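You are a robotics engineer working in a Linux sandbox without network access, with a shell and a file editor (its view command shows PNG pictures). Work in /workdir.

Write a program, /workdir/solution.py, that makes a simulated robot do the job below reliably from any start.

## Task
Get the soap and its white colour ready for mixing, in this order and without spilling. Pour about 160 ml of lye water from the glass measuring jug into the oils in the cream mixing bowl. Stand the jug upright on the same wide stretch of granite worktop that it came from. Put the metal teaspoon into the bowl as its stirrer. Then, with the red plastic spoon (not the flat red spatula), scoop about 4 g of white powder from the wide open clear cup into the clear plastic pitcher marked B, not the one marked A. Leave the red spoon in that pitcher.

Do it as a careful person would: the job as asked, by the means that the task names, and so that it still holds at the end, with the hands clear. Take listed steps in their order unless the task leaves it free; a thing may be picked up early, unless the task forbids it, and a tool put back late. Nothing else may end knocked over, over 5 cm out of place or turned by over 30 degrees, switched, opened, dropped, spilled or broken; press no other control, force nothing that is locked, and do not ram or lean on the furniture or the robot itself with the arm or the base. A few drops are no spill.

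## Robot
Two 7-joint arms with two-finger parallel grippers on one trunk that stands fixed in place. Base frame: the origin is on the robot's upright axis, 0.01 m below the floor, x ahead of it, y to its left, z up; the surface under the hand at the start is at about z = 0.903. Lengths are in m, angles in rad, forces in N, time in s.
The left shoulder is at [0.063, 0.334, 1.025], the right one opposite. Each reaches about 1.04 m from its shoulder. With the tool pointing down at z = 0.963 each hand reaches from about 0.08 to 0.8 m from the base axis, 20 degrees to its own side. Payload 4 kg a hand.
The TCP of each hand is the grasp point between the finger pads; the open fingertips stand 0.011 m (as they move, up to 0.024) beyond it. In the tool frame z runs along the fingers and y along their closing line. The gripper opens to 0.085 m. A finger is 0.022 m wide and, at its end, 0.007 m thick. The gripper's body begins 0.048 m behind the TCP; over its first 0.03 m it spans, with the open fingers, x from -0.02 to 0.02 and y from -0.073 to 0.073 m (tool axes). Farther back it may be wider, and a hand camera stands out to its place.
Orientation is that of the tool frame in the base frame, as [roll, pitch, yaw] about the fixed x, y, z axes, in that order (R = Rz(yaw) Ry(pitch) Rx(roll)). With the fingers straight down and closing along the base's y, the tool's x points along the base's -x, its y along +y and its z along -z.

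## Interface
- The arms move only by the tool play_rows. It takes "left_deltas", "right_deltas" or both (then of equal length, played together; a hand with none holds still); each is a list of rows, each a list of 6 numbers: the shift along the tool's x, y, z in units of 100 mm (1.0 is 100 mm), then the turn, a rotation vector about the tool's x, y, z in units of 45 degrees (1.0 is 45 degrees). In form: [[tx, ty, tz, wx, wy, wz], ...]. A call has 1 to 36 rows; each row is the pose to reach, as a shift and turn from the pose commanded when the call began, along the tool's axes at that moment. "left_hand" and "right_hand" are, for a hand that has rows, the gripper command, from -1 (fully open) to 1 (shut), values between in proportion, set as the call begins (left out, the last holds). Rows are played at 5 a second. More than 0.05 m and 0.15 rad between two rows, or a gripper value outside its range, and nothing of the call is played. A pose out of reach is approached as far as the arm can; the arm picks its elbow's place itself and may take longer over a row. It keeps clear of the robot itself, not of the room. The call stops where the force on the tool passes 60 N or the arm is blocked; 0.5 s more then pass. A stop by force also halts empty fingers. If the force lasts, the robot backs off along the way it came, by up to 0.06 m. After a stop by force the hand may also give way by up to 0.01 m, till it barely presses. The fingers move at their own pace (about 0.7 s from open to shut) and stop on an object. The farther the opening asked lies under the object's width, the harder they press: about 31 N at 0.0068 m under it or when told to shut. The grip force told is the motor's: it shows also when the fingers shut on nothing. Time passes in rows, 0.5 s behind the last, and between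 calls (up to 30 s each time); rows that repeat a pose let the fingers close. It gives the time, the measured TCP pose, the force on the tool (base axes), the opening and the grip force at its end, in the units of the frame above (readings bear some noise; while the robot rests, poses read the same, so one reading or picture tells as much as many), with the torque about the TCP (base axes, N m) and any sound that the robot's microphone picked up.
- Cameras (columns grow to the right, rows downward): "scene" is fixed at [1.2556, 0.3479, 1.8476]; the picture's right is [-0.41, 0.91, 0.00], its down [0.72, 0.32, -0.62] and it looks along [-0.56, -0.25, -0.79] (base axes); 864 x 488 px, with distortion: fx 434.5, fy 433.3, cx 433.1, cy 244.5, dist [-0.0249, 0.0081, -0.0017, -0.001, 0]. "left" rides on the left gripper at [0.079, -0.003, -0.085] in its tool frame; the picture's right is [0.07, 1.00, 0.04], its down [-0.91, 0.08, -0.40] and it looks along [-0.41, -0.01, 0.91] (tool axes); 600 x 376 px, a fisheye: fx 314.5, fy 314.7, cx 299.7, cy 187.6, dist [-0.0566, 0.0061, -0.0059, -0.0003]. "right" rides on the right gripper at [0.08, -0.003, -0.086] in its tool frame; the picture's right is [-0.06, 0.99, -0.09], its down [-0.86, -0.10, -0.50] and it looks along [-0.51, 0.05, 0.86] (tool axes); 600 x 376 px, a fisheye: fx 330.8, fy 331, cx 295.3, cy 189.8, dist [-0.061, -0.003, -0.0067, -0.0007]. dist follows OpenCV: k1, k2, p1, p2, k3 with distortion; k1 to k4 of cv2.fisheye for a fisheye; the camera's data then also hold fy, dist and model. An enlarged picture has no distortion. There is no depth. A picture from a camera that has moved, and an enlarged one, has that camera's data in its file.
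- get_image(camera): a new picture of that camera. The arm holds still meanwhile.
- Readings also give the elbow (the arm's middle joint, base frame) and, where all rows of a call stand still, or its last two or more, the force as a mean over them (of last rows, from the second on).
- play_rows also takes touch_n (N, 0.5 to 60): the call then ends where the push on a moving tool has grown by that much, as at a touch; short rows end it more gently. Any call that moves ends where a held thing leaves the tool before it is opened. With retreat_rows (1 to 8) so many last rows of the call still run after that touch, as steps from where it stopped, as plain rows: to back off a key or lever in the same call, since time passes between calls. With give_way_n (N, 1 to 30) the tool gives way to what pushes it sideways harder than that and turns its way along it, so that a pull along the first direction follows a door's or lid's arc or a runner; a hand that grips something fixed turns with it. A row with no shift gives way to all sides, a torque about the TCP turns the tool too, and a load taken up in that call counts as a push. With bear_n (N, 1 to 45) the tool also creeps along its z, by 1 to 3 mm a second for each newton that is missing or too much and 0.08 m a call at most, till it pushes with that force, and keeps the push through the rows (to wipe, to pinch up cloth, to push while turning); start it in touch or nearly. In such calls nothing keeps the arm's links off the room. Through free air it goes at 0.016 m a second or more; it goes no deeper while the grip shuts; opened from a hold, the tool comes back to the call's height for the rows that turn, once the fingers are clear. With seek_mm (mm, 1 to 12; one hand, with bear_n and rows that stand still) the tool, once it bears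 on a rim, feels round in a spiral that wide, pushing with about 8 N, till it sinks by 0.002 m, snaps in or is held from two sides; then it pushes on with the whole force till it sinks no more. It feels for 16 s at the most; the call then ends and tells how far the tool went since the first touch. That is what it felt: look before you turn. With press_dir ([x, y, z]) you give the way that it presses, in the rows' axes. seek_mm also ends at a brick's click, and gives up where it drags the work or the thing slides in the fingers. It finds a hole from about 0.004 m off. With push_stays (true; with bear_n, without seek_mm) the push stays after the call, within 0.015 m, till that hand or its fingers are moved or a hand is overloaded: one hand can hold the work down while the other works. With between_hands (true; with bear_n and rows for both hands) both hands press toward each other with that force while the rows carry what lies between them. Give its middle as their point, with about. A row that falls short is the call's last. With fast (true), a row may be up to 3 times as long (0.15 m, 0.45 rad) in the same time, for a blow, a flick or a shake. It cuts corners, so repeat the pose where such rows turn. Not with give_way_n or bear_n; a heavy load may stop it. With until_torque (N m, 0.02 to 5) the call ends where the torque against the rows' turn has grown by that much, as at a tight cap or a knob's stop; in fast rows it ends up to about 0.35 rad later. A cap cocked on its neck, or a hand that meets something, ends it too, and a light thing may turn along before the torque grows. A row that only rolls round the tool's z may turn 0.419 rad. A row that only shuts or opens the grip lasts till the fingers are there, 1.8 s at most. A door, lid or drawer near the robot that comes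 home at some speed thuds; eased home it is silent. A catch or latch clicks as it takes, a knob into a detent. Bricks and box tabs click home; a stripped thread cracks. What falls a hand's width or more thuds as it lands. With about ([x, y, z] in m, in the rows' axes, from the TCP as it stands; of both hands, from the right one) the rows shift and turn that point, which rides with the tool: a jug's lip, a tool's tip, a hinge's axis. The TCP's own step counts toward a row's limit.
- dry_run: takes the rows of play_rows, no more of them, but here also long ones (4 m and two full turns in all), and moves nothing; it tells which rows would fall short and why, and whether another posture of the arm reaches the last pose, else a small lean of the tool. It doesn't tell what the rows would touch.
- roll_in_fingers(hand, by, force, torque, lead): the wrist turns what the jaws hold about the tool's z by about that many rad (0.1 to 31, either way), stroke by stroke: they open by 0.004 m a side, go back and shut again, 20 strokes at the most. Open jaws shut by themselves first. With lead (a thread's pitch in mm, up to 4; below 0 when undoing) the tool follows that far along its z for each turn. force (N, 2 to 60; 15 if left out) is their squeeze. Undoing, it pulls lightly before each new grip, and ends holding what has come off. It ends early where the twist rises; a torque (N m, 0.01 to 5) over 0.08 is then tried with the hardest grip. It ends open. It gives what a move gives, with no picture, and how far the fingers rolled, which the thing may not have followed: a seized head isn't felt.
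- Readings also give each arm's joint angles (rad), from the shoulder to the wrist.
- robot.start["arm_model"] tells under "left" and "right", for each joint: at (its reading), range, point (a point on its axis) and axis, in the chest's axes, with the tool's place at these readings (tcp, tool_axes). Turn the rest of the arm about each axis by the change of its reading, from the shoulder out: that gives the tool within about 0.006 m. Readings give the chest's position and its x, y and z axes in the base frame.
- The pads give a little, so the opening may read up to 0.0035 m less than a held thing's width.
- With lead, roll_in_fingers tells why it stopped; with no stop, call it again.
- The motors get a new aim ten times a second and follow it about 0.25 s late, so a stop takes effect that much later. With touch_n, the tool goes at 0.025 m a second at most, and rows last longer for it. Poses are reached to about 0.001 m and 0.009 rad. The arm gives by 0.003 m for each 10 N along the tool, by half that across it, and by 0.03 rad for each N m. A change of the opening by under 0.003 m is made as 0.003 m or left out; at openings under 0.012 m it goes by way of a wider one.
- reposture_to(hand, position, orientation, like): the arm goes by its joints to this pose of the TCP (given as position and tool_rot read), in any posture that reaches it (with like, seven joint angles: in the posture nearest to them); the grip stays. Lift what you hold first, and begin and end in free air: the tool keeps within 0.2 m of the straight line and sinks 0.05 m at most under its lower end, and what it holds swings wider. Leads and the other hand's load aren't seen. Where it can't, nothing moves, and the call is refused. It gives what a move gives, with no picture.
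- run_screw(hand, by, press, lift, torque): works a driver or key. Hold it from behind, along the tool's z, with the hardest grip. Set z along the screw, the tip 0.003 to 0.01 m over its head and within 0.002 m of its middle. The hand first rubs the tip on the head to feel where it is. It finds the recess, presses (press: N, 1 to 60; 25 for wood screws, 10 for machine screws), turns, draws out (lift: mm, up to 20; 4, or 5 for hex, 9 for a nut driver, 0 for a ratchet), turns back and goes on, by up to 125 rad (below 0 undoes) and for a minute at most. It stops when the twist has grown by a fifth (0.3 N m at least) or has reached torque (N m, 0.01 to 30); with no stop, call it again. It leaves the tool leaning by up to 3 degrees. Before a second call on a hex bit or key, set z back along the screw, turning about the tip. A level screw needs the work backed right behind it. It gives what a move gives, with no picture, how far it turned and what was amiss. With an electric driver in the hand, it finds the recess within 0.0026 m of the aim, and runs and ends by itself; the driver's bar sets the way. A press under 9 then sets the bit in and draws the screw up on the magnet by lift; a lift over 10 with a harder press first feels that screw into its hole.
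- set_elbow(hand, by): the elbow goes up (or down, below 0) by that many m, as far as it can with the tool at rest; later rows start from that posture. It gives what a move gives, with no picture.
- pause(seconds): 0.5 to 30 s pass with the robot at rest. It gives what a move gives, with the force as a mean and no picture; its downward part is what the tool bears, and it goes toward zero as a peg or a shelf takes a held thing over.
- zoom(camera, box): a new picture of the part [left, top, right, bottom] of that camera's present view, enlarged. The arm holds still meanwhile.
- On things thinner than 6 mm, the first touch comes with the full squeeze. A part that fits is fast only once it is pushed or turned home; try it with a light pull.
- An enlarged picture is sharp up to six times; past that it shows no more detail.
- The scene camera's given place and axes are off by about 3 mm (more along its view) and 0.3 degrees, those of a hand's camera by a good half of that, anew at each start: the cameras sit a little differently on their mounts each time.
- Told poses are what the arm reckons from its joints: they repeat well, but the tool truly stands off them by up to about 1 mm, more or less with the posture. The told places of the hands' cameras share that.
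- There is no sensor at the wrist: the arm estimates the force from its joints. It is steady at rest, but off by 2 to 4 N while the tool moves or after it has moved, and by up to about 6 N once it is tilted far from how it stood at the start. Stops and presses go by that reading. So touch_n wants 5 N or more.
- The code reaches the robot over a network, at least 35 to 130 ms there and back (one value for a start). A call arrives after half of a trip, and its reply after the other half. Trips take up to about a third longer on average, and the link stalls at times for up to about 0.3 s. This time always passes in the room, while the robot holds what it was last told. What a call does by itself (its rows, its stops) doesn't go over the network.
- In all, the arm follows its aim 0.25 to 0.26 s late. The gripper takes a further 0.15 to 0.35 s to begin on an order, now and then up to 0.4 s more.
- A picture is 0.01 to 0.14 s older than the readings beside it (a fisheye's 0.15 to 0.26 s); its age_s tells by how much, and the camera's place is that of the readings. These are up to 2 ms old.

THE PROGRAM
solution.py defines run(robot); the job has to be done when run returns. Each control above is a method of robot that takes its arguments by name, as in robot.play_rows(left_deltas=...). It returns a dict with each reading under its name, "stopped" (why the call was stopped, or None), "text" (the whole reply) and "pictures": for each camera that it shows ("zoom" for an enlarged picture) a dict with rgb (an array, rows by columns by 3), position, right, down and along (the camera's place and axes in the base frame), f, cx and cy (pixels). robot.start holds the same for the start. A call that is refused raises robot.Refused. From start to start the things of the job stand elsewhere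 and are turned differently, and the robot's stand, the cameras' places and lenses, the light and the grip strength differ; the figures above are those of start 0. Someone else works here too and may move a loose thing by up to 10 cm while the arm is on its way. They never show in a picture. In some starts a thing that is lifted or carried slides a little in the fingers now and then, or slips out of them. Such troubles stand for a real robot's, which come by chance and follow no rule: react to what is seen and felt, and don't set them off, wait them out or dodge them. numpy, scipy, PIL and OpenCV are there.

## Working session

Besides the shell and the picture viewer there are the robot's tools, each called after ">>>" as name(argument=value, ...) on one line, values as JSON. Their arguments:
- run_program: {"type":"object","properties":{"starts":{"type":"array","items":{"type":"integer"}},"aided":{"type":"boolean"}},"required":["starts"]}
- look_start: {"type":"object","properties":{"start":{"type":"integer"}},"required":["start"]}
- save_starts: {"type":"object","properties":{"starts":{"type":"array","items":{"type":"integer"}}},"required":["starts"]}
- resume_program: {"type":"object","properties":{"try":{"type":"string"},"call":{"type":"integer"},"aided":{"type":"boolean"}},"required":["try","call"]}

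Start 0 reads:
time: 0.0
left_position: [0.3675, 0.0808, 1.2331]
left_tool_rot: [-3.142, 0.0, 3.14]
left_ft_force: [0.0, 0.0, 0.0]
left_moment: [0.0, 0.0, 0.0]
left_opening: 0.0851
left_gripper_force: 0.1
left_joint angles: [0.674, 0.243, -0.005, 0.972, 0.002, 1.927, 2.464]
left_elbow: [0.1419, 0.2711, 1.4329]
right_position: [0.3345, -0.1731, 1.2337]
right_tool_rot: [-3.142, 0.002, 3.14]
right_ft_force: [0.0, 0.0, 0.0]
right_moment: [0.0, 0.0, 0.0]
right_opening: 0.0851
right_gripper_force: 0.1
right_joint angles: [0.506, 0.04, -0.012, 1.213, 0.002, 1.885, 2.623]
right_elbow: [0.0771, -0.327, 1.445]
chest position: [0.0, -0.0, 1.0248]
chest axes: [[1.0, -0.0003, 0.0], [0.0003, 1.0, 0.0], [0.0, 0.0, 1.0]]
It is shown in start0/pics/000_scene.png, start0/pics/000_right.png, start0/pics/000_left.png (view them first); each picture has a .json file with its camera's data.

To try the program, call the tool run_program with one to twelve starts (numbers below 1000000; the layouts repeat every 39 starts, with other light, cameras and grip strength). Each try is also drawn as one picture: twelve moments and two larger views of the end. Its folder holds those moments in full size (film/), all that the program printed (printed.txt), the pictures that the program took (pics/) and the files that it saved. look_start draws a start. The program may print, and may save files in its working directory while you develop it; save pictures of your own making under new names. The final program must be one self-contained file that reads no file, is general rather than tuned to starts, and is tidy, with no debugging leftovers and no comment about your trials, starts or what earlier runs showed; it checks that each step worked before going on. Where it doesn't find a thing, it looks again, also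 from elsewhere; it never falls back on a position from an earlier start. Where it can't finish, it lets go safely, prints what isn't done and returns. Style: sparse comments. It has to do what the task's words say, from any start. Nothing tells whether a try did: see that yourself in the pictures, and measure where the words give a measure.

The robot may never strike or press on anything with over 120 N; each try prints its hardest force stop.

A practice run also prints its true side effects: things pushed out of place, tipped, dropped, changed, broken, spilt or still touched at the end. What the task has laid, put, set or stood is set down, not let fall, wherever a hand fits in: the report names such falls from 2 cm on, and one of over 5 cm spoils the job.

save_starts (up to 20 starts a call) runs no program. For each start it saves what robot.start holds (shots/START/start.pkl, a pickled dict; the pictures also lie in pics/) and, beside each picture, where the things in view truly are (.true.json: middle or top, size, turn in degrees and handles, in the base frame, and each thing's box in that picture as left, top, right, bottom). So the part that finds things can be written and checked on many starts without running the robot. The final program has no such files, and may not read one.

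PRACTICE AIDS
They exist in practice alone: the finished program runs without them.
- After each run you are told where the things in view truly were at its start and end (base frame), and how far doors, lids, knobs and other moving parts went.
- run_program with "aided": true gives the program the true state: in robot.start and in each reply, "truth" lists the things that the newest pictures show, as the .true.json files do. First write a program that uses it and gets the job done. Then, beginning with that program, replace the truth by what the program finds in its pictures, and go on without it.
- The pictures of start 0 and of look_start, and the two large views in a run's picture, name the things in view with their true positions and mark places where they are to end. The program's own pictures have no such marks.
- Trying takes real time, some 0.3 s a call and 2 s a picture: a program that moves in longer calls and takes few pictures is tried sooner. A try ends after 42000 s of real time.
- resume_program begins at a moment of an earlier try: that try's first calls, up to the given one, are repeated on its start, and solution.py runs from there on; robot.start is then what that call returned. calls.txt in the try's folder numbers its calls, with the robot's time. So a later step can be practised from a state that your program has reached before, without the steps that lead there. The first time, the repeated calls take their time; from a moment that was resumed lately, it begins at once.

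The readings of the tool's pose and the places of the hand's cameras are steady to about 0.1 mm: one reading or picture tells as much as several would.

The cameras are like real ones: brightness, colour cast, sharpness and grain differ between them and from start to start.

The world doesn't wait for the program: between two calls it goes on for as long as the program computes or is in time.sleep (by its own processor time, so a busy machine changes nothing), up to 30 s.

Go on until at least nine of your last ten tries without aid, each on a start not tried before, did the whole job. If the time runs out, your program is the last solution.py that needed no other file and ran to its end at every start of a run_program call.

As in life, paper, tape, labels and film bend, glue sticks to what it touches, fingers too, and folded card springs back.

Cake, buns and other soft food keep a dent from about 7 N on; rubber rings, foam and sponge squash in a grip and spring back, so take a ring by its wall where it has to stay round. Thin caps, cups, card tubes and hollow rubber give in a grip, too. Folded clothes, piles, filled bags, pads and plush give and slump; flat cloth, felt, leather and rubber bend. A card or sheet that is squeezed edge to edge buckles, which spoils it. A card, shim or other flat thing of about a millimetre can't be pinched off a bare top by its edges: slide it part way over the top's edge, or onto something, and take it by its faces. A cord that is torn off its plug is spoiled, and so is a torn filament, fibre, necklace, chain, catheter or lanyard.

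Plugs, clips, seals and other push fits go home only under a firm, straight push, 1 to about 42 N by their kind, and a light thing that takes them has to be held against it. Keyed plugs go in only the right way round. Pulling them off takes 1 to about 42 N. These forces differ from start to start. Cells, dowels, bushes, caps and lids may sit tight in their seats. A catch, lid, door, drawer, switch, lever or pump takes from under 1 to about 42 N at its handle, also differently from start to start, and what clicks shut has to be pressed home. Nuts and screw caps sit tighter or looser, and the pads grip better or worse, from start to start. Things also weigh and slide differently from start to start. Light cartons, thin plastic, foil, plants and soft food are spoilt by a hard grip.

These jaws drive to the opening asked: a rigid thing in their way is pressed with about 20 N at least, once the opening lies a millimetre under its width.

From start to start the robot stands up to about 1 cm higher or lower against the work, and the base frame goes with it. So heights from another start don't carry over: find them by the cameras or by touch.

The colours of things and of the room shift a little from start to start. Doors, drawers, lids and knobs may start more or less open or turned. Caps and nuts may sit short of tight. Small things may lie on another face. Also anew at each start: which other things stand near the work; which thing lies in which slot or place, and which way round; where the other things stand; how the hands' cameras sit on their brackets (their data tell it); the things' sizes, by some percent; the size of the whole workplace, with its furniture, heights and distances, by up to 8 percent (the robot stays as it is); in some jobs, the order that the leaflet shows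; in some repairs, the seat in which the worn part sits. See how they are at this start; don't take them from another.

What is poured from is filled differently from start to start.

```bash
cd /workdir; ls -laR . | head -50; cat start0/pics/*.json; nproc; free -g; python3 -c "import sys; print(sys.version)"; pip list 2>/dev/null
```

```text
.:
total 16
drwxr-xr-x  4 agent agent 4096 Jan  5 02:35 .
drwxr-xr-x 22 root  root  4096 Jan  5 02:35 ..
drwxr-xr-x  2 agent agent 4096 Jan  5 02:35 pics
drwxr-xr-x  3 agent agent 4096 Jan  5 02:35 start0

./pics:
total 8
drwxr-xr-x 2 agent agent 4096 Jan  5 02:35 .
drwxr-xr-x 4 agent agent 4096 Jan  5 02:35 ..

./start0:
total 12
drwxr-xr-x 3 agent agent 4096 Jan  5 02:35 .
drwxr-xr-x 4 agent agent 4096 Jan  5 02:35 ..
drwxr-xr-x 2 agent agent 4096 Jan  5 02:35 pics

./start0/pics:
total 1332
drwxr-xr-x 2 agent agent   4096 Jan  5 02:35 .
drwxr-xr-x 3 agent agent   4096 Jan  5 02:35 ..
-rw-r--r-- 1 agent agent    278 Jan  1  1970 000_left.json
-rw-r--r-- 1 agent agent 329995 Jan  1  1970 000_left.png
-rw-r--r-- 1 agent agent    272 Jan  1  1970 000_right.json
-rw-r--r-- 1 agent agent 394405 Jan  1  1970 000_right.png
-rw-r--r-- 1 agent agent    276 Jan  1  1970 000_scene.json
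-rw-r--r-- 1 agent agent 612905 Jan  1  1970 000_scene.png
{"position": [0.2875, 0.0776, 1.3179], "right": [-0.0647, 0.9972, -0.0377], "down": [0.9119, 0.0745, 0.4038], "along": [0.4054, -0.0082, -0.9141], "f": 314.5, "cx": 299.7, "cy": 187.6, "fy": 314.7, "dist": [-0.0566, 0.0061, -0.0059, -0.0003], "model": "fisheye", "age_s": 0.167}{"position": [0.2544, -0.176, 1.3194], "right": [0.0671, 0.9936, 0.0911], "down": [0.8586, -0.1041, 0.502], "along": [0.5082, 0.0445, -0.86], "f": 330.8, "cx": 295.3, "cy": 189.8, "fy": 331.0, "dist": [-0.061, -0.003, -0.0067, -0.0007], "model": "fisheye", "age_s": 0.238}{"position": [1.2556, 0.3479, 1.8476], "right": [-0.4091, 0.9125, 0.0], "down": [0.7174, 0.3216, -0.618], "along": [-0.5639, -0.2528, -0.7862], "f": 434.5, "cx": 433.1, "cy": 244.5, "fy": 433.3, "dist": [-0.0249, 0.0081, -0.0017, -0.001, 0], "model": "radial", "age_s": 0.054}2
               total        used        free      shared  buff/cache   available
Mem:               3           0           3           0           0           3
Swap:              0           0           0
3.13.15 (main, Aug  5 2026, 12:25:43) [GCC 15.3.0]
```

View /workdir/start0/pics/000_scene.png

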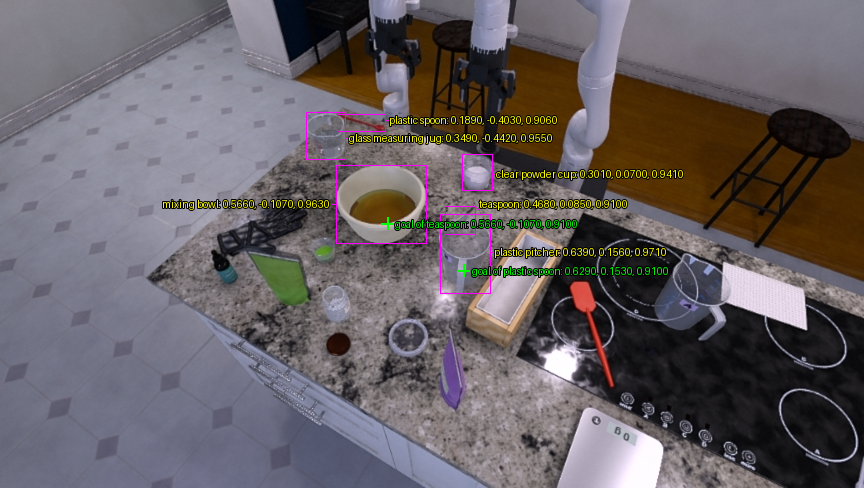

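View /workdir/start0/pics/000_right.png

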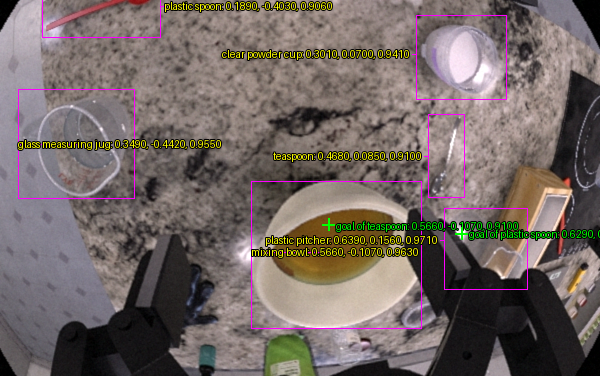

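View /workdir/start0/pics/000_left.png

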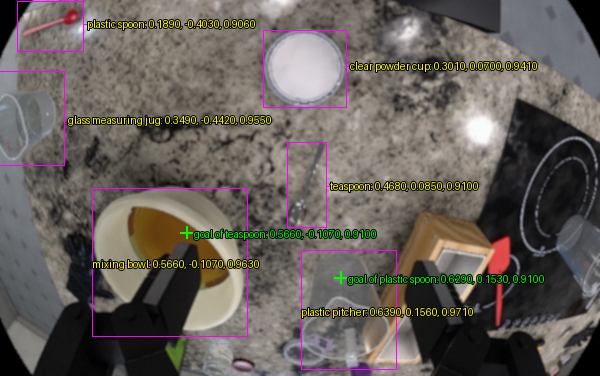

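>>> save_starts(starts=[0,1,2,3,4,5,6,7,8,9,10,11,12,13,14,15,16,17,18,19])

```text
shots/0: start.pkl, pics/000_scene.true.json, pics/000_right.true.json, pics/000_left.true.json
shots/1: start.pkl, pics/000_scene.true.json, pics/000_right.true.json, pics/000_left.true.json
shots/2: start.pkl, pics/000_scene.true.json, pics/000_right.true.json, pics/000_left.true.json
shots/3: start.pkl, pics/000_scene.true.json, pics/000_right.true.json, pics/000_left.true.json
shots/4: start.pkl, pics/000_scene.true.json, pics/000_right.true.json, pics/000_left.true.json
shots/5: start.pkl, pics/000_scene.true.json, pics/000_right.true.json, pics/000_left.true.json
shots/6: start.pkl, pics/000_scene.true.json, pics/000_right.true.json, pics/000_left.true.json
shots/7: start.pkl, pics/000_scene.true.json, pics/000_right.true.json, pics/000_left.true.json
shots/8: start.pkl, pics/000_scene.true.json, pics/000_right.true.json, pics/000_left.true.json
shots/9: start.pkl, pics/000_scene.true.json, pics/000_right.true.json, pics/000_left.true.json
shots/10: start.pkl, pics/000_scene.true.json, pics/000_right.true.json, pics/000_left.true.json
shots/11: start.pkl, pics/000_scene.true.json, pics/000_right.true.json, pics/000_left.true.json
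shots/12: start.pkl, pics/000_scene.true.json, pics/000_right.true.json, pics/000_left.true.json
shots/13: start.pkl, pics/000_scene.true.json, pics/000_right.true.json, pics/000_left.true.json
shots/14: start.pkl, pics/000_scene.true.json, pics/000_right.true.json, pics/000_left.true.json
shots/15: start.pkl, pics/000_scene.true.json, pics/000_right.true.json, pics/000_left.true.json
shots/16: start.pkl, pics/000_scene.true.json, pics/000_right.true.json, pics/000_left.true.json
shots/17: start.pkl, pics/000_scene.true.json, pics/000_right.true.json, pics/000_left.true.json
shots/18: start.pkl, pics/000_scene.true.json, pics/000_right.true.json, pics/000_left.true.json
shots/19: start.pkl, pics/000_scene.true.json, pics/000_right.true.json, pics/000_left.true.json
```

```bash
cd /workdir; ls shots shots/0 shots/0/*; cat shots/0/pics/*scene.true.json; python3 -c "
import numpy, scipy, cv2, PIL; print(numpy.__version__, scipy.__version__, cv2.__version__, PIL.__version__)"; python3 -c "import torch"; python3 -c "import sklearn"; python3 -c "import matplotlib"; python3 -c "import numba"; which gcc g++ cc clang
```

```text
shots/0/start.pkl

shots:
0
1
10
11
12
13
14
15
16
17
18
19
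2
3
4
5
6
7
8
9

shots/0:
pics
start.pkl

shots/0/pics:
000_left.json
000_left.png
000_left.true.json
000_right.json
000_right.png
000_right.true.json
000_scene.json
000_scene.png
000_scene.true.json
{"time_s": 0.0, "things": [{"name": "glass measuring jug", "centre": [0.349, -0.442, 0.955], "size": [0.169, 0.118, 0.104], "yaw": 67.0, "tilt": 0, "foot_top_z": [0.903, 1.007], "handles": [[0.32, -0.51, 0.964]], "box": [306, 112, 345, 159]}, {"name": "mixing bowl", "centre": [0.566, -0.107, 0.963], "size": [0.235, 0.235, 0.121], "yaw": 175.0, "tilt": 0, "foot_top_z": [0.903, 1.023], "box": [336, 165, 426, 243]}, {"name": "teaspoon", "centre": [0.468, 0.085, 0.91], "size": [0.137, 0.028, 0.014], "yaw": -15.0, "tilt": 0, "foot_top_z": [0.903, 0.916], "handles": [[0.449, 0.089, 0.909]], "box": [445, 206, 475, 234]}, {"name": "plastic spoon", "centre": [0.189, -0.403, 0.906], "size": [0.193, 0.027, 0.01], "yaw": 87.0, "tilt": 2, "foot_top_z": [0.898, 0.913], "box": [337, 114, 385, 131]}, {"name": "clear powder cup", "centre": [0.301, 0.07, 0.941], "size": [0.085, 0.084, 0.077], "yaw": -117.0, "tilt": 0, "foot_top_z": [0.903, 0.98], "box": [462, 154, 492, 190]}, {"name": "plastic pitcher", "centre": [0.639, 0.156, 0.971], "size": [0.179, 0.12, 0.138], "yaw": -163.0, "tilt": 0, "foot_top_z": [0.903, 1.04], "handles": [[0.721, 0.181, 0.996]], "box": [440, 214, 490, 293]}]}2.3.5 1.16.1 4.12.0 12.3.0Traceback (most recent call last):
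  File "<string>", line 1, in <module>
    import torch
ModuleNotFoundError: No module named 'torch'
Traceback (most recent call last):
  File "<string>", line 1, in <module>
    import sklearn
ModuleNotFoundError: No module named 'sklearn'
Traceback (most recent call last):
  File "<string>", line 1, in <module>
    import matplotlib
ModuleNotFoundError: No module named 'matplotlib'
Traceback (most recent call last):
  File "<string>", line 1, in <module>
    import numba
ModuleNotFoundError: No module named 'numba'
which: no gcc in (/usr/local/sbin:/usr/local/bin:/usr/sbin:/usr/bin:/sbin:/bin)
which: no g++ in (/usr/local/sbin:/usr/local/bin:/usr/sbin:/usr/bin:/sbin:/bin)
which: no cc in (/usr/local/sbin:/usr/local/bin:/usr/sbin:/usr/bin:/sbin:/bin)
which: no clang in (/usr/local/sbin:/usr/local/bin:/usr/sbin:/usr/bin:/sbin:/bin)
```

```bash
cd /workdir; cat > tools_list.py <<'E'
import json,glob,sys,pickle
import numpy as np
names={}
for s in sorted(int(p.split('/')[1]) for p in glob.glob('shots/*')):
    T={}
    for c in ['scene','left','right']:
        for t in json.load(open(f'shots/{s}/pics/000_{c}.true.json'))['things']:
            T.setdefault(t['name'],t)
    for n,t in T.items(): names.setdefault(n,[]).append((s,t))
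for n,l in names.items():
    print(n)
    for s,t in l: print('  ',s,t['centre'],t['size'],t['yaw'],t['tilt'],t['foot_top_z'],t.get('handles'),{k:v for k,v in t.items() if k not in ('name','centre','size','yaw','tilt','foot_top_z','handles','box')} or '')
E
python3 tools_list.py; python3 -c "
import pickle
d=pickle.load(open('shots/0/start.pkl','rb'))
for k,v in d.items():
    if k=='pictures':
        for c,p in v.items(): print(c,{a:(b if a!='rgb' else b.shape) for a,b in p.items()})
    else: print(k,':',v)
"
```

```text
glass measuring jug
   0 [0.349, -0.442, 0.955] [0.169, 0.118, 0.104] 67.0 0 [0.903, 1.007] [[0.32, -0.51, 0.964]] 
   1 [0.425, -0.229, 0.949] [0.169, 0.118, 0.104] -30.0 0 [0.896, 1.001] [[0.361, -0.191, 0.958]] 
   2 [0.456, -0.493, 0.945] [0.169, 0.118, 0.105] -114.0 0 [0.892, 0.997] [[0.487, -0.425, 0.954]] 
   3 [0.481, -0.304, 0.949] [0.169, 0.118, 0.104] 126.0 0 [0.897, 1.002] [[0.525, -0.365, 0.959]] 
   4 [0.502, -0.294, 0.944] [0.167, 0.117, 0.103] 125.0 0 [0.892, 0.995] [[0.544, -0.355, 0.953]] 
   5 [0.51, -0.36, 0.943] [0.168, 0.117, 0.104] -50.0 0 [0.891, 0.995] [[0.462, -0.303, 0.952]] 
   6 [0.3, -0.434, 0.958] [0.172, 0.12, 0.106] -73.0 0 [0.905, 1.011] [[0.278, -0.362, 0.968]] 
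   7 [0.32, -0.237, 0.951] [0.169, 0.118, 0.105] -10.0 0 [0.899, 1.004] [[0.246, -0.224, 0.961]] 
   8 [0.394, -0.319, 0.955] [0.172, 0.12, 0.106] -19.0 0 [0.902, 1.009] [[0.322, -0.294, 0.965]] 
   9 [0.501, -0.227, 0.948] [0.168, 0.118, 0.104] 27.0 0 [0.896, 1.0] [[0.435, -0.262, 0.958]] 
   10 [0.364, -0.351, 0.958] [0.172, 0.12, 0.106] -156.0 0 [0.905, 1.011] [[0.433, -0.32, 0.968]] 
   11 [0.357, -0.385, 0.949] [0.168, 0.117, 0.104] -86.0 0 [0.897, 1.001] [[0.352, -0.311, 0.959]] 
   12 [0.39, -0.234, 0.935] [0.168, 0.118, 0.104] -161.0 0 [0.882, 0.987] [[0.461, -0.211, 0.944]] 
   13 [0.561, -0.272, 0.971] [0.172, 0.12, 0.106] -180.0 0 [0.918, 1.024] [[0.637, -0.271, 0.981]] 
   14 [0.21, -0.131, 0.945] [0.167, 0.117, 0.103] -101.0 0 [0.894, 0.997] [[0.225, -0.059, 0.955]] 
   15 [0.428, -0.441, 0.945] [0.167, 0.117, 0.103] -35.0 0 [0.893, 0.996] [[0.367, -0.399, 0.954]] 
   16 [0.21, -0.384, 0.957] [0.169, 0.118, 0.105] 147.0 0 [0.905, 1.009] [[0.272, -0.425, 0.967]] 
   17 [0.488, -0.294, 0.951] [0.168, 0.117, 0.104] -60.0 0 [0.899, 1.003] [[0.45, -0.23, 0.96]] 
   18 [0.302, -0.252, 0.94] [0.167, 0.117, 0.103] -164.0 0 [0.889, 0.992] [[0.373, -0.232, 0.95]] 
   19 [0.298, -0.198, 0.964] [0.172, 0.12, 0.106] -14.0 0 [0.911, 1.017] [[0.224, -0.179, 0.974]] 
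mixing bowl
   0 [0.566, -0.107, 0.963] [0.235, 0.235, 0.121] 175.0 0 [0.903, 1.023] None 
   1 [0.682, -0.112, 0.957] [0.235, 0.235, 0.121] 132.0 0 [0.896, 1.017] None 
   2 [0.577, -0.078, 0.953] [0.236, 0.236, 0.121] -94.0 0 [0.892, 1.013] None 
   3 [0.579, 0.009, 0.957] [0.236, 0.236, 0.121] -170.0 0 [0.897, 1.018] None 
   4 [0.61, -0.03, 0.952] [0.233, 0.233, 0.12] 180.0 0 [0.892, 1.012] None 
   5 [0.606, -0.07, 0.951] [0.234, 0.234, 0.12] 179.0 0 [0.891, 1.011] None 
   6 [0.563, -0.13, 0.966] [0.24, 0.24, 0.123] 175.0 0 [0.905, 1.028] None 
   7 [0.614, -0.006, 0.96] [0.236, 0.236, 0.121] 173.0 0 [0.899, 1.02] None 
   8 [0.614, -0.089, 0.964] [0.24, 0.24, 0.123] 173.0 0 [0.902, 1.025] None 
   9 [0.589, 0.02, 0.957] [0.235, 0.235, 0.121] -174.0 0 [0.896, 1.017] None 
   10 [0.581, -0.077, 0.966] [0.24, 0.24, 0.123] -178.0 0 [0.905, 1.028] None 
   11 [0.631, -0.085, 0.957] [0.234, 0.234, 0.12] 177.0 0 [0.897, 1.017] None 
   12 [0.589, -0.01, 0.943] [0.235, 0.235, 0.121] -177.0 0 [0.882, 1.003] None 
   13 [0.618, -0.02, 0.979] [0.24, 0.24, 0.123] -178.0 0 [0.918, 1.041] None 
   14 [0.546, -0.053, 0.954] [0.233, 0.233, 0.12] -180.0 0 [0.894, 1.013] None 
   15 [0.573, -0.113, 0.953] [0.233, 0.233, 0.12] 174.0 0 [0.893, 1.013] None 
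   16 [0.457, 0.015, 0.965] [0.236, 0.236, 0.121] 173.0 0 [0.905, 1.026] None 
   17 [0.741, -0.034, 0.959] [0.234, 0.234, 0.12] -177.0 0 [0.899, 1.019] None 
   18 [0.57, 0.012, 0.949] [0.233, 0.233, 0.12] -176.0 0 [0.889, 1.008] None 
   19 [0.604, 0.052, 0.972] [0.24, 0.24, 0.123] -175.0 0 [0.911, 1.034] None 
teaspoon
   0 [0.468, 0.085, 0.91] [0.137, 0.028, 0.014] -15.0 0 [0.903, 0.916] [[0.449, 0.089, 0.909]] 
   1 [0.646, 0.237, 0.903] [0.137, 0.028, 0.014] -158.0 0 [0.896, 0.91] [[0.663, 0.244, 0.903]] 
   2 [0.29, 0.168, 0.899] [0.137, 0.028, 0.014] -64.0 0 [0.892, 0.906] [[0.281, 0.185, 0.899]] 
   3 [0.273, 0.357, 0.904] [0.137, 0.028, 0.014] 178.0 0 [0.897, 0.911] [[0.292, 0.357, 0.904]] 
   4 [0.395, 0.34, 0.899] [0.136, 0.028, 0.014] -166.0 0 [0.892, 0.906] [[0.414, 0.345, 0.898]] 
   5 [0.429, 0.296, 0.898] [0.136, 0.028, 0.014] -121.0 0 [0.891, 0.905] [[0.439, 0.312, 0.898]] 
   6 [0.247, -0.082, 0.912] [0.14, 0.029, 0.014] 150.0 0 [0.905, 0.919] [[0.264, -0.092, 0.911]] 
   7 [0.371, 0.277, 0.906] [0.137, 0.028, 0.014] -98.0 0 [0.899, 0.913] [[0.373, 0.296, 0.906]] 
   8 [0.4, 0.333, 0.909] [0.14, 0.029, 0.014] -155.0 0 [0.902, 0.916] [[0.417, 0.342, 0.909]] 
   9 [0.349, 0.351, 0.903] [0.137, 0.028, 0.014] -163.0 0 [0.896, 0.91] [[0.367, 0.356, 0.903]] 
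   10 [0.425, 0.288, 0.912] [0.14, 0.029, 0.014] -121.0 0 [0.905, 0.919] [[0.434, 0.305, 0.911]] 
   11 [0.314, 0.075, 0.904] [0.136, 0.028, 0.014] 78.0 0 [0.897, 0.911] [[0.31, 0.057, 0.904]] 
   12 [0.404, 0.152, 0.889] [0.137, 0.028, 0.014] 123.0 0 [0.882, 0.896] [[0.414, 0.136, 0.889]] 
   13 [0.453, 0.196, 0.925] [0.14, 0.029, 0.014] 69.0 0 [0.918, 0.932] [[0.446, 0.178, 0.924]] 
   14 [0.243, 0.207, 0.901] [0.136, 0.028, 0.014] 129.0 0 [0.894, 0.907] [[0.255, 0.193, 0.9]] 
   15 [0.298, 0.11, 0.9] [0.136, 0.028, 0.014] 148.0 0 [0.893, 0.907] [[0.314, 0.1, 0.899]] 
   16 [0.279, 0.346, 0.911] [0.137, 0.028, 0.014] -71.0 0 [0.905, 0.918] [[0.272, 0.364, 0.911]] 
   17 [0.363, 0.328, 0.904] [0.136, 0.028, 0.014] 11.0 2 [0.895, 0.914] [[0.344, 0.324, 0.903]] 
   18 [0.195, 0.378, 0.896] [0.136, 0.028, 0.014] -109.0 0 [0.889, 0.903] [[0.201, 0.396, 0.895]] 
   19 [0.254, 0.319, 0.918] [0.14, 0.029, 0.014] -41.0 0 [0.911, 0.925] [[0.239, 0.331, 0.918]] 
plastic spoon
   0 [0.189, -0.403, 0.906] [0.193, 0.027, 0.01] 87.0 2 [0.898, 0.913] None 
   1 [0.374, 0.111, 0.899] [0.193, 0.027, 0.01] -139.0 2 [0.892, 0.907] None 
   2 [0.257, -0.152, 0.895] [0.194, 0.027, 0.01] 100.0 2 [0.888, 0.903] None 
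   3 [0.338, -0.074, 0.9] [0.193, 0.027, 0.01] 117.0 2 [0.893, 0.907] None 
   4 [0.32, -0.232, 0.895] [0.192, 0.027, 0.01] 91.0 2 [0.887, 0.902] None 
   5 [0.311, -0.339, 0.894] [0.192, 0.027, 0.01] 55.0 2 [0.887, 0.901] None 
   6 [0.365, 0.165, 0.908] [0.197, 0.028, 0.01] -81.0 2 [0.9, 0.915] None 
   7 [0.246, -0.001, 0.902] [0.194, 0.027, 0.01] -97.0 2 [0.895, 0.909] None 
   8 [0.267, -0.096, 0.905] [0.197, 0.028, 0.01] -58.0 2 [0.898, 0.913] None 
   9 [0.349, -0.22, 0.899] [0.193, 0.027, 0.01] 132.0 2 [0.892, 0.907] None 
   10 [0.369, -0.091, 0.908] [0.197, 0.028, 0.01] 87.0 2 [0.9, 0.915] None 
   11 [0.306, -0.121, 0.9] [0.192, 0.027, 0.01] 4.0 2 [0.892, 0.908] None 
   12 [0.222, -0.198, 0.885] [0.193, 0.027, 0.01] 84.0 2 [0.878, 0.893] None 
   13 [0.349, -0.014, 0.921] [0.197, 0.028, 0.01] -6.0 2 [0.913, 0.928] None 
   14 [0.228, -0.315, 0.896] [0.192, 0.027, 0.01] 23.0 2 [0.889, 0.904] None 
   15 [0.257, -0.321, 0.896] [0.191, 0.027, 0.01] 71.0 2 [0.888, 0.903] None 
   16 [0.229, -0.068, 0.907] [0.194, 0.027, 0.01] 9.0 2 [0.899, 0.915] None 
   17 [0.418, -0.024, 0.901] [0.192, 0.027, 0.01] 12.0 2 [0.894, 0.909] None 
   18 [0.414, 0.025, 0.892] [0.191, 0.027, 0.01] 95.0 2 [0.884, 0.899] None 
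   19 [0.545, -0.18, 0.914] [0.197, 0.028, 0.01] 99.0 2 [0.906, 0.922] None 
clear powder cup
   0 [0.301, 0.07, 0.941] [0.085, 0.084, 0.077] -117.0 0 [0.903, 0.98] None 
   1 [0.526, 0.062, 0.935] [0.085, 0.084, 0.077] -129.0 0 [0.896, 0.973] None 
   2 [0.37, -0.184, 0.931] [0.086, 0.084, 0.077] -96.0 0 [0.892, 0.97] None 
   3 [0.292, 0.122, 0.936] [0.086, 0.084, 0.077] 123.0 0 [0.897, 0.974] None 
   4 [0.51, 0.175, 0.93] [0.085, 0.083, 0.076] 40.0 0 [0.892, 0.968] None 
   5 [0.295, 0.11, 0.929] [0.085, 0.084, 0.077] -89.0 0 [0.891, 0.968] None 
   6 [0.305, 0.028, 0.944] [0.087, 0.086, 0.078] -9.0 0 [0.905, 0.983] None 
   7 [0.377, 0.131, 0.938] [0.086, 0.084, 0.077] -70.0 0 [0.899, 0.976] None 
   8 [0.421, 0.025, 0.942] [0.087, 0.086, 0.078] 125.0 0 [0.902, 0.981] None 
   9 [0.352, 0.049, 0.935] [0.085, 0.084, 0.077] -94.0 0 [0.896, 0.973] None 
   10 [0.339, 0.083, 0.944] [0.087, 0.086, 0.078] 55.0 0 [0.905, 0.983] None 
   11 [0.442, 0.157, 0.936] [0.085, 0.084, 0.077] 4.0 0 [0.897, 0.974] None 
   12 [0.264, 0.069, 0.921] [0.085, 0.084, 0.077] -132.0 0 [0.882, 0.959] None 
   13 [0.282, 0.089, 0.957] [0.087, 0.086, 0.078] -151.0 0 [0.918, 0.996] None 
   14 [0.359, 0.112, 0.932] [0.085, 0.083, 0.076] -26.0 0 [0.894, 0.97] None 
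   15 [0.491, 0.188, 0.931] [0.085, 0.083, 0.076] -91.0 0 [0.893, 0.969] None 
   16 [0.236, 0.061, 0.943] [0.086, 0.084, 0.077] 5.0 0 [0.905, 0.982] None 
   17 [0.442, 0.184, 0.937] [0.085, 0.084, 0.077] 177.0 0 [0.899, 0.975] None 
   18 [0.284, -0.043, 0.927] [0.085, 0.083, 0.076] 153.0 0 [0.889, 0.965] None 
   19 [0.317, 0.195, 0.95] [0.087, 0.086, 0.078] 74.0 0 [0.911, 0.989] None 
plastic pitcher
   0 [0.639, 0.156, 0.971] [0.179, 0.12, 0.138] -163.0 0 [0.903, 1.04] [[0.721, 0.181, 0.996]] 
   1 [0.794, 0.043, 0.965] [0.179, 0.12, 0.138] 136.0 0 [0.896, 1.034] [[0.855, -0.017, 0.99]] 
   2 [0.553, 0.126, 0.961] [0.179, 0.12, 0.138] 10.0 0 [0.892, 1.03] [[0.469, 0.111, 0.986]] 
   3 [0.648, 0.269, 0.966] [0.179, 0.12, 0.138] 152.0 0 [0.897, 1.035] [[0.724, 0.23, 0.99]] 
   4 [0.665, 0.191, 0.96] [0.177, 0.119, 0.137] 16.0 0 [0.892, 1.028] [[0.584, 0.167, 0.984]] 
   5 [0.631, 0.175, 0.959] [0.178, 0.119, 0.137] 85.0 0 [0.891, 1.028] [[0.623, 0.091, 0.984]] 
   6 [0.576, 0.116, 0.975] [0.182, 0.122, 0.14] -22.0 0 [0.905, 1.045] [[0.496, 0.148, 1.0]] 
   7 [0.651, 0.199, 0.968] [0.179, 0.12, 0.138] 9.0 0 [0.899, 1.037] [[0.567, 0.185, 0.993]] 
   8 [0.689, 0.19, 0.972] [0.182, 0.122, 0.14] -173.0 0 [0.902, 1.043] [[0.776, 0.2, 0.997]] 
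   9 [0.6, 0.26, 0.965] [0.178, 0.12, 0.138] -166.0 0 [0.896, 1.034] [[0.682, 0.28, 0.989]] 
   10 [0.664, 0.144, 0.975] [0.182, 0.122, 0.14] -26.0 0 [0.905, 1.045] [[0.586, 0.182, 1.0]] 
   11 [0.621, 0.141, 0.966] [0.178, 0.119, 0.137] 88.0 0 [0.897, 1.034] [[0.618, 0.056, 0.99]] 
   12 [0.6, 0.22, 0.951] [0.178, 0.12, 0.138] 73.0 0 [0.882, 1.02] [[0.575, 0.139, 0.976]] 
   13 [0.684, 0.21, 0.988] [0.182, 0.122, 0.14] 162.0 0 [0.918, 1.058] [[0.766, 0.183, 1.013]] 
   14 [0.59, 0.167, 0.962] [0.177, 0.119, 0.137] -48.0 0 [0.894, 1.03] [[0.533, 0.23, 0.986]] 
   15 [0.683, 0.099, 0.961] [0.177, 0.119, 0.136] 145.0 0 [0.893, 1.029] [[0.752, 0.05, 0.985]] 
   16 [0.655, 0.165, 0.974] [0.179, 0.12, 0.138] 84.0 0 [0.905, 1.043] [[0.645, 0.08, 0.998]] 
   17 [0.698, 0.162, 0.967] [0.178, 0.119, 0.137] -175.0 0 [0.899, 1.036] [[0.783, 0.17, 0.991]] 
   18 [0.635, 0.267, 0.957] [0.177, 0.119, 0.136] 3.0 0 [0.889, 1.025] [[0.551, 0.263, 0.981]] 
   19 [0.527, 0.304, 0.981] [0.182, 0.122, 0.14] 8.0 0 [0.911, 1.051] [[0.441, 0.292, 1.006]] 
granite worktop
stopped : None
text : time: 0.0
left_position: [0.3675, 0.0808, 1.2331]
left_tool_rot: [-3.142, 0.0, 3.14]
left_ft_force: [0.0, 0.0, 0.0]
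left_moment: [0.0, 0.0, 0.0]
left_opening: 0.0851
left_gripper_force: 0.1
left_joint angles: [0.674, 0.243, -0.005, 0.972, 0.002, 1.927, 2.464]
left_elbow: [0.1419, 0.2711, 1.4329]
right_position: [0.3345, -0.1731, 1.2337]
right_tool_rot: [-3.142, 0.002, 3.14]
right_ft_force: [0.0, 0.0, 0.0]
right_moment: [0.0, 0.0, 0.0]
right_opening: 0.0851
right_gripper_force: 0.1
right_joint angles: [0.506, 0.04, -0.012, 1.213, 0.002, 1.885, 2.623]
right_elbow: [0.0771, -0.327, 1.445]
chest position: [0.0, -0.0, 1.0248]
chest axes: [[1.0, -0.0003, 0.0], [0.0003, 1.0, 0.0], [0.0, 0.0, 1.0]]
time : 0.0
left_position : [0.3675, 0.0808, 1.2331]
left_tool_rot : [-3.142, 0.0, 3.14]
left_ft_force : [0.0, 0.0, 0.0]
left_moment : [0.0, 0.0, 0.0]
left_opening : 0.0851
left_gripper_force : 0.1
left_joint angles : [0.674, 0.243, -0.005, 0.972, 0.002, 1.927, 2.464]
left_elbow : [0.1419, 0.2711, 1.4329]
right_position : [0.3345, -0.1731, 1.2337]
right_tool_rot : [-3.142, 0.002, 3.14]
right_ft_force : [0.0, 0.0, 0.0]
right_moment : [0.0, 0.0, 0.0]
right_opening : 0.0851
right_gripper_force : 0.1
right_joint angles : [0.506, 0.04, -0.012, 1.213, 0.002, 1.885, 2.623]
right_elbow : [0.0771, -0.327, 1.445]
chest position : [0.0, -0.0, 1.0248]
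chest axes : [[1.0, -0.0003, 0.0], [0.0003, 1.0, 0.0], [0.0, 0.0, 1.0]]
scene {'position': array([1.2556, 0.3479, 1.8476]), 'right': array([-0.4091,  0.9125,  0.    ]), 'down': array([ 0.7174,  0.3216, -0.618 ]), 'along': array([-0.5639, -0.2528, -0.7862]), 'f': 434.5, 'cx': 433.1, 'cy': 244.5, 'fy': 433.3, 'dist': array([-0.0249,  0.0081, -0.0017, -0.001 ,  0.    ]), 'model': 'radial', 'age_s': 0.054, 'rgb': (488, 864, 3)}
right {'position': array([ 0.2544, -0.176 ,  1.3194]), 'right': array([0.0671, 0.9936, 0.0911]), 'down': array([ 0.8586, -0.1041,  0.502 ]), 'along': array([ 0.5082,  0.0445, -0.86  ]), 'f': 330.8, 'cx': 295.3, 'cy': 189.8, 'fy': 331.0, 'dist': array([-0.061 , -0.003 , -0.0067, -0.0007]), 'model': 'fisheye', 'age_s': 0.238, 'rgb': (376, 600, 3)}
left {'position': array([0.2875, 0.0776, 1.3179]), 'right': array([-0.0647,  0.9972, -0.0377]), 'down': array([0.9119, 0.0745, 0.4038]), 'along': array([ 0.4054, -0.0082, -0.9141]), 'f': 314.5, 'cx': 299.7, 'cy': 187.6, 'fy': 314.7, 'dist': array([-0.0566,  0.0061, -0.0059, -0.0003]), 'model': 'fisheye', 'age_s': 0.167, 'rgb': (376, 600, 3)}
arm_model : {'left': {'at': [0.67405, 0.24225, -0.00506, 0.97285, 0.00157, 1.92632, 2.46388], 'range': [[-3.05433, 3.05433], [-2.19911, 2.19911], [-3.05433, 3.05433], [0.03491, 2.53073], [-3.05433, 3.05433], [-2.04204, 2.04204], [-3.05433, 3.05433]], 'point': [[0.06, 0.33, -0.1284], [0.0634, 0.3342, 0.0], [0.1068, 0.3077, 0.2042], [0.1422, 0.2712, 0.4085], [0.2903, 0.1437, 0.4811], [0.3674, 0.0812, 0.518], [0.3674, 0.0811, 0.3506]], 'axis': [[0.0, 0.0, -1.0], [0.6241, 0.7813, 0.0], [0.1874, -0.1497, 0.9708], [0.628, 0.7782, -0.0012], [0.7297, -0.5883, 0.3484], [0.6276, 0.7785, 0.0002], [0.0004, 0.0, -1.0]], 'slides': [False, False, False, False, False, False, False], 'tcp':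 [0.3675, 0.0811, 0.2085], 'tool_axes': [[-1.0, 0.0007, -0.0004], [0.0007, 1.0, 0.0], [0.0004, 0.0, -1.0]]}, 'right': {'at': [0.50545, 0.04032, -0.01152, 1.21353, 0.00105, 1.8853, 2.62375], 'range': [[-3.05433, 3.05433], [-2.19911, 2.19911], [-3.05433, 3.05433], [0.03491, 2.53073], [-3.05433, 3.05433], [-2.04204, 2.04204], [-3.05433, 3.05433]], 'point': [[0.06, -0.33, -0.1284], [0.0626, -0.3347, 0.0], [0.0731, -0.3362, 0.2102], [0.0773, -0.3265, 0.4204], [0.2464, -0.2231, 0.4854], [0.3338, -0.1733, 0.5184], [0.3341, -0.173, 0.351]], 'axis': [[0.0, 0.0, 1.0], [-0.4842, 0.875, 0.0], [-0.0352, -0.0195, -0.9992], [-0.4943, 0.8693, 0.0005], [-0.8261, -0.4695, -0.3117], [-0.494, 0.8695, -0.0006], [-0.0025, -0.0007, 1.0]], 'slides': [False, False, False, False, False, False, False], 'tcp': [0.3345, -0.1729, 0.2089], 'tool_axes': [[-1.0, 0.0011, -0.0025], [0.0011, 1.0, 0.0007], [0.0025, 0.0007, -1.0]]}}Traceback (most recent call last):
  File "/workdir/tools_list.py", line 12, in <module>
    for s,t in l: print('  ',s,t['centre'],t['size'],t['yaw'],t['tilt'],t['foot_top_z'],t.get('handles'),{k:v for k,v in t.items() if k not in ('name','centre','size','yaw','tilt','foot_top_z','handles','box')} or '')
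                               ~^^^^^^^^^^
KeyError: 'centre'
```

```bash
cd /workdir; mkdir -p v; python3 -c "
import cv2,numpy as np
for k in range(5):
    ims=[cv2.imread(f'shots/{s}/pics/000_scene.png') for s in range(4*k,4*k+4)]
    cv2.imwrite(f'v/m{k}.png',np.vstack([np.hstack(ims[:2]),np.hstack(ims[2:])]))
"
```

```text
(no output)
```

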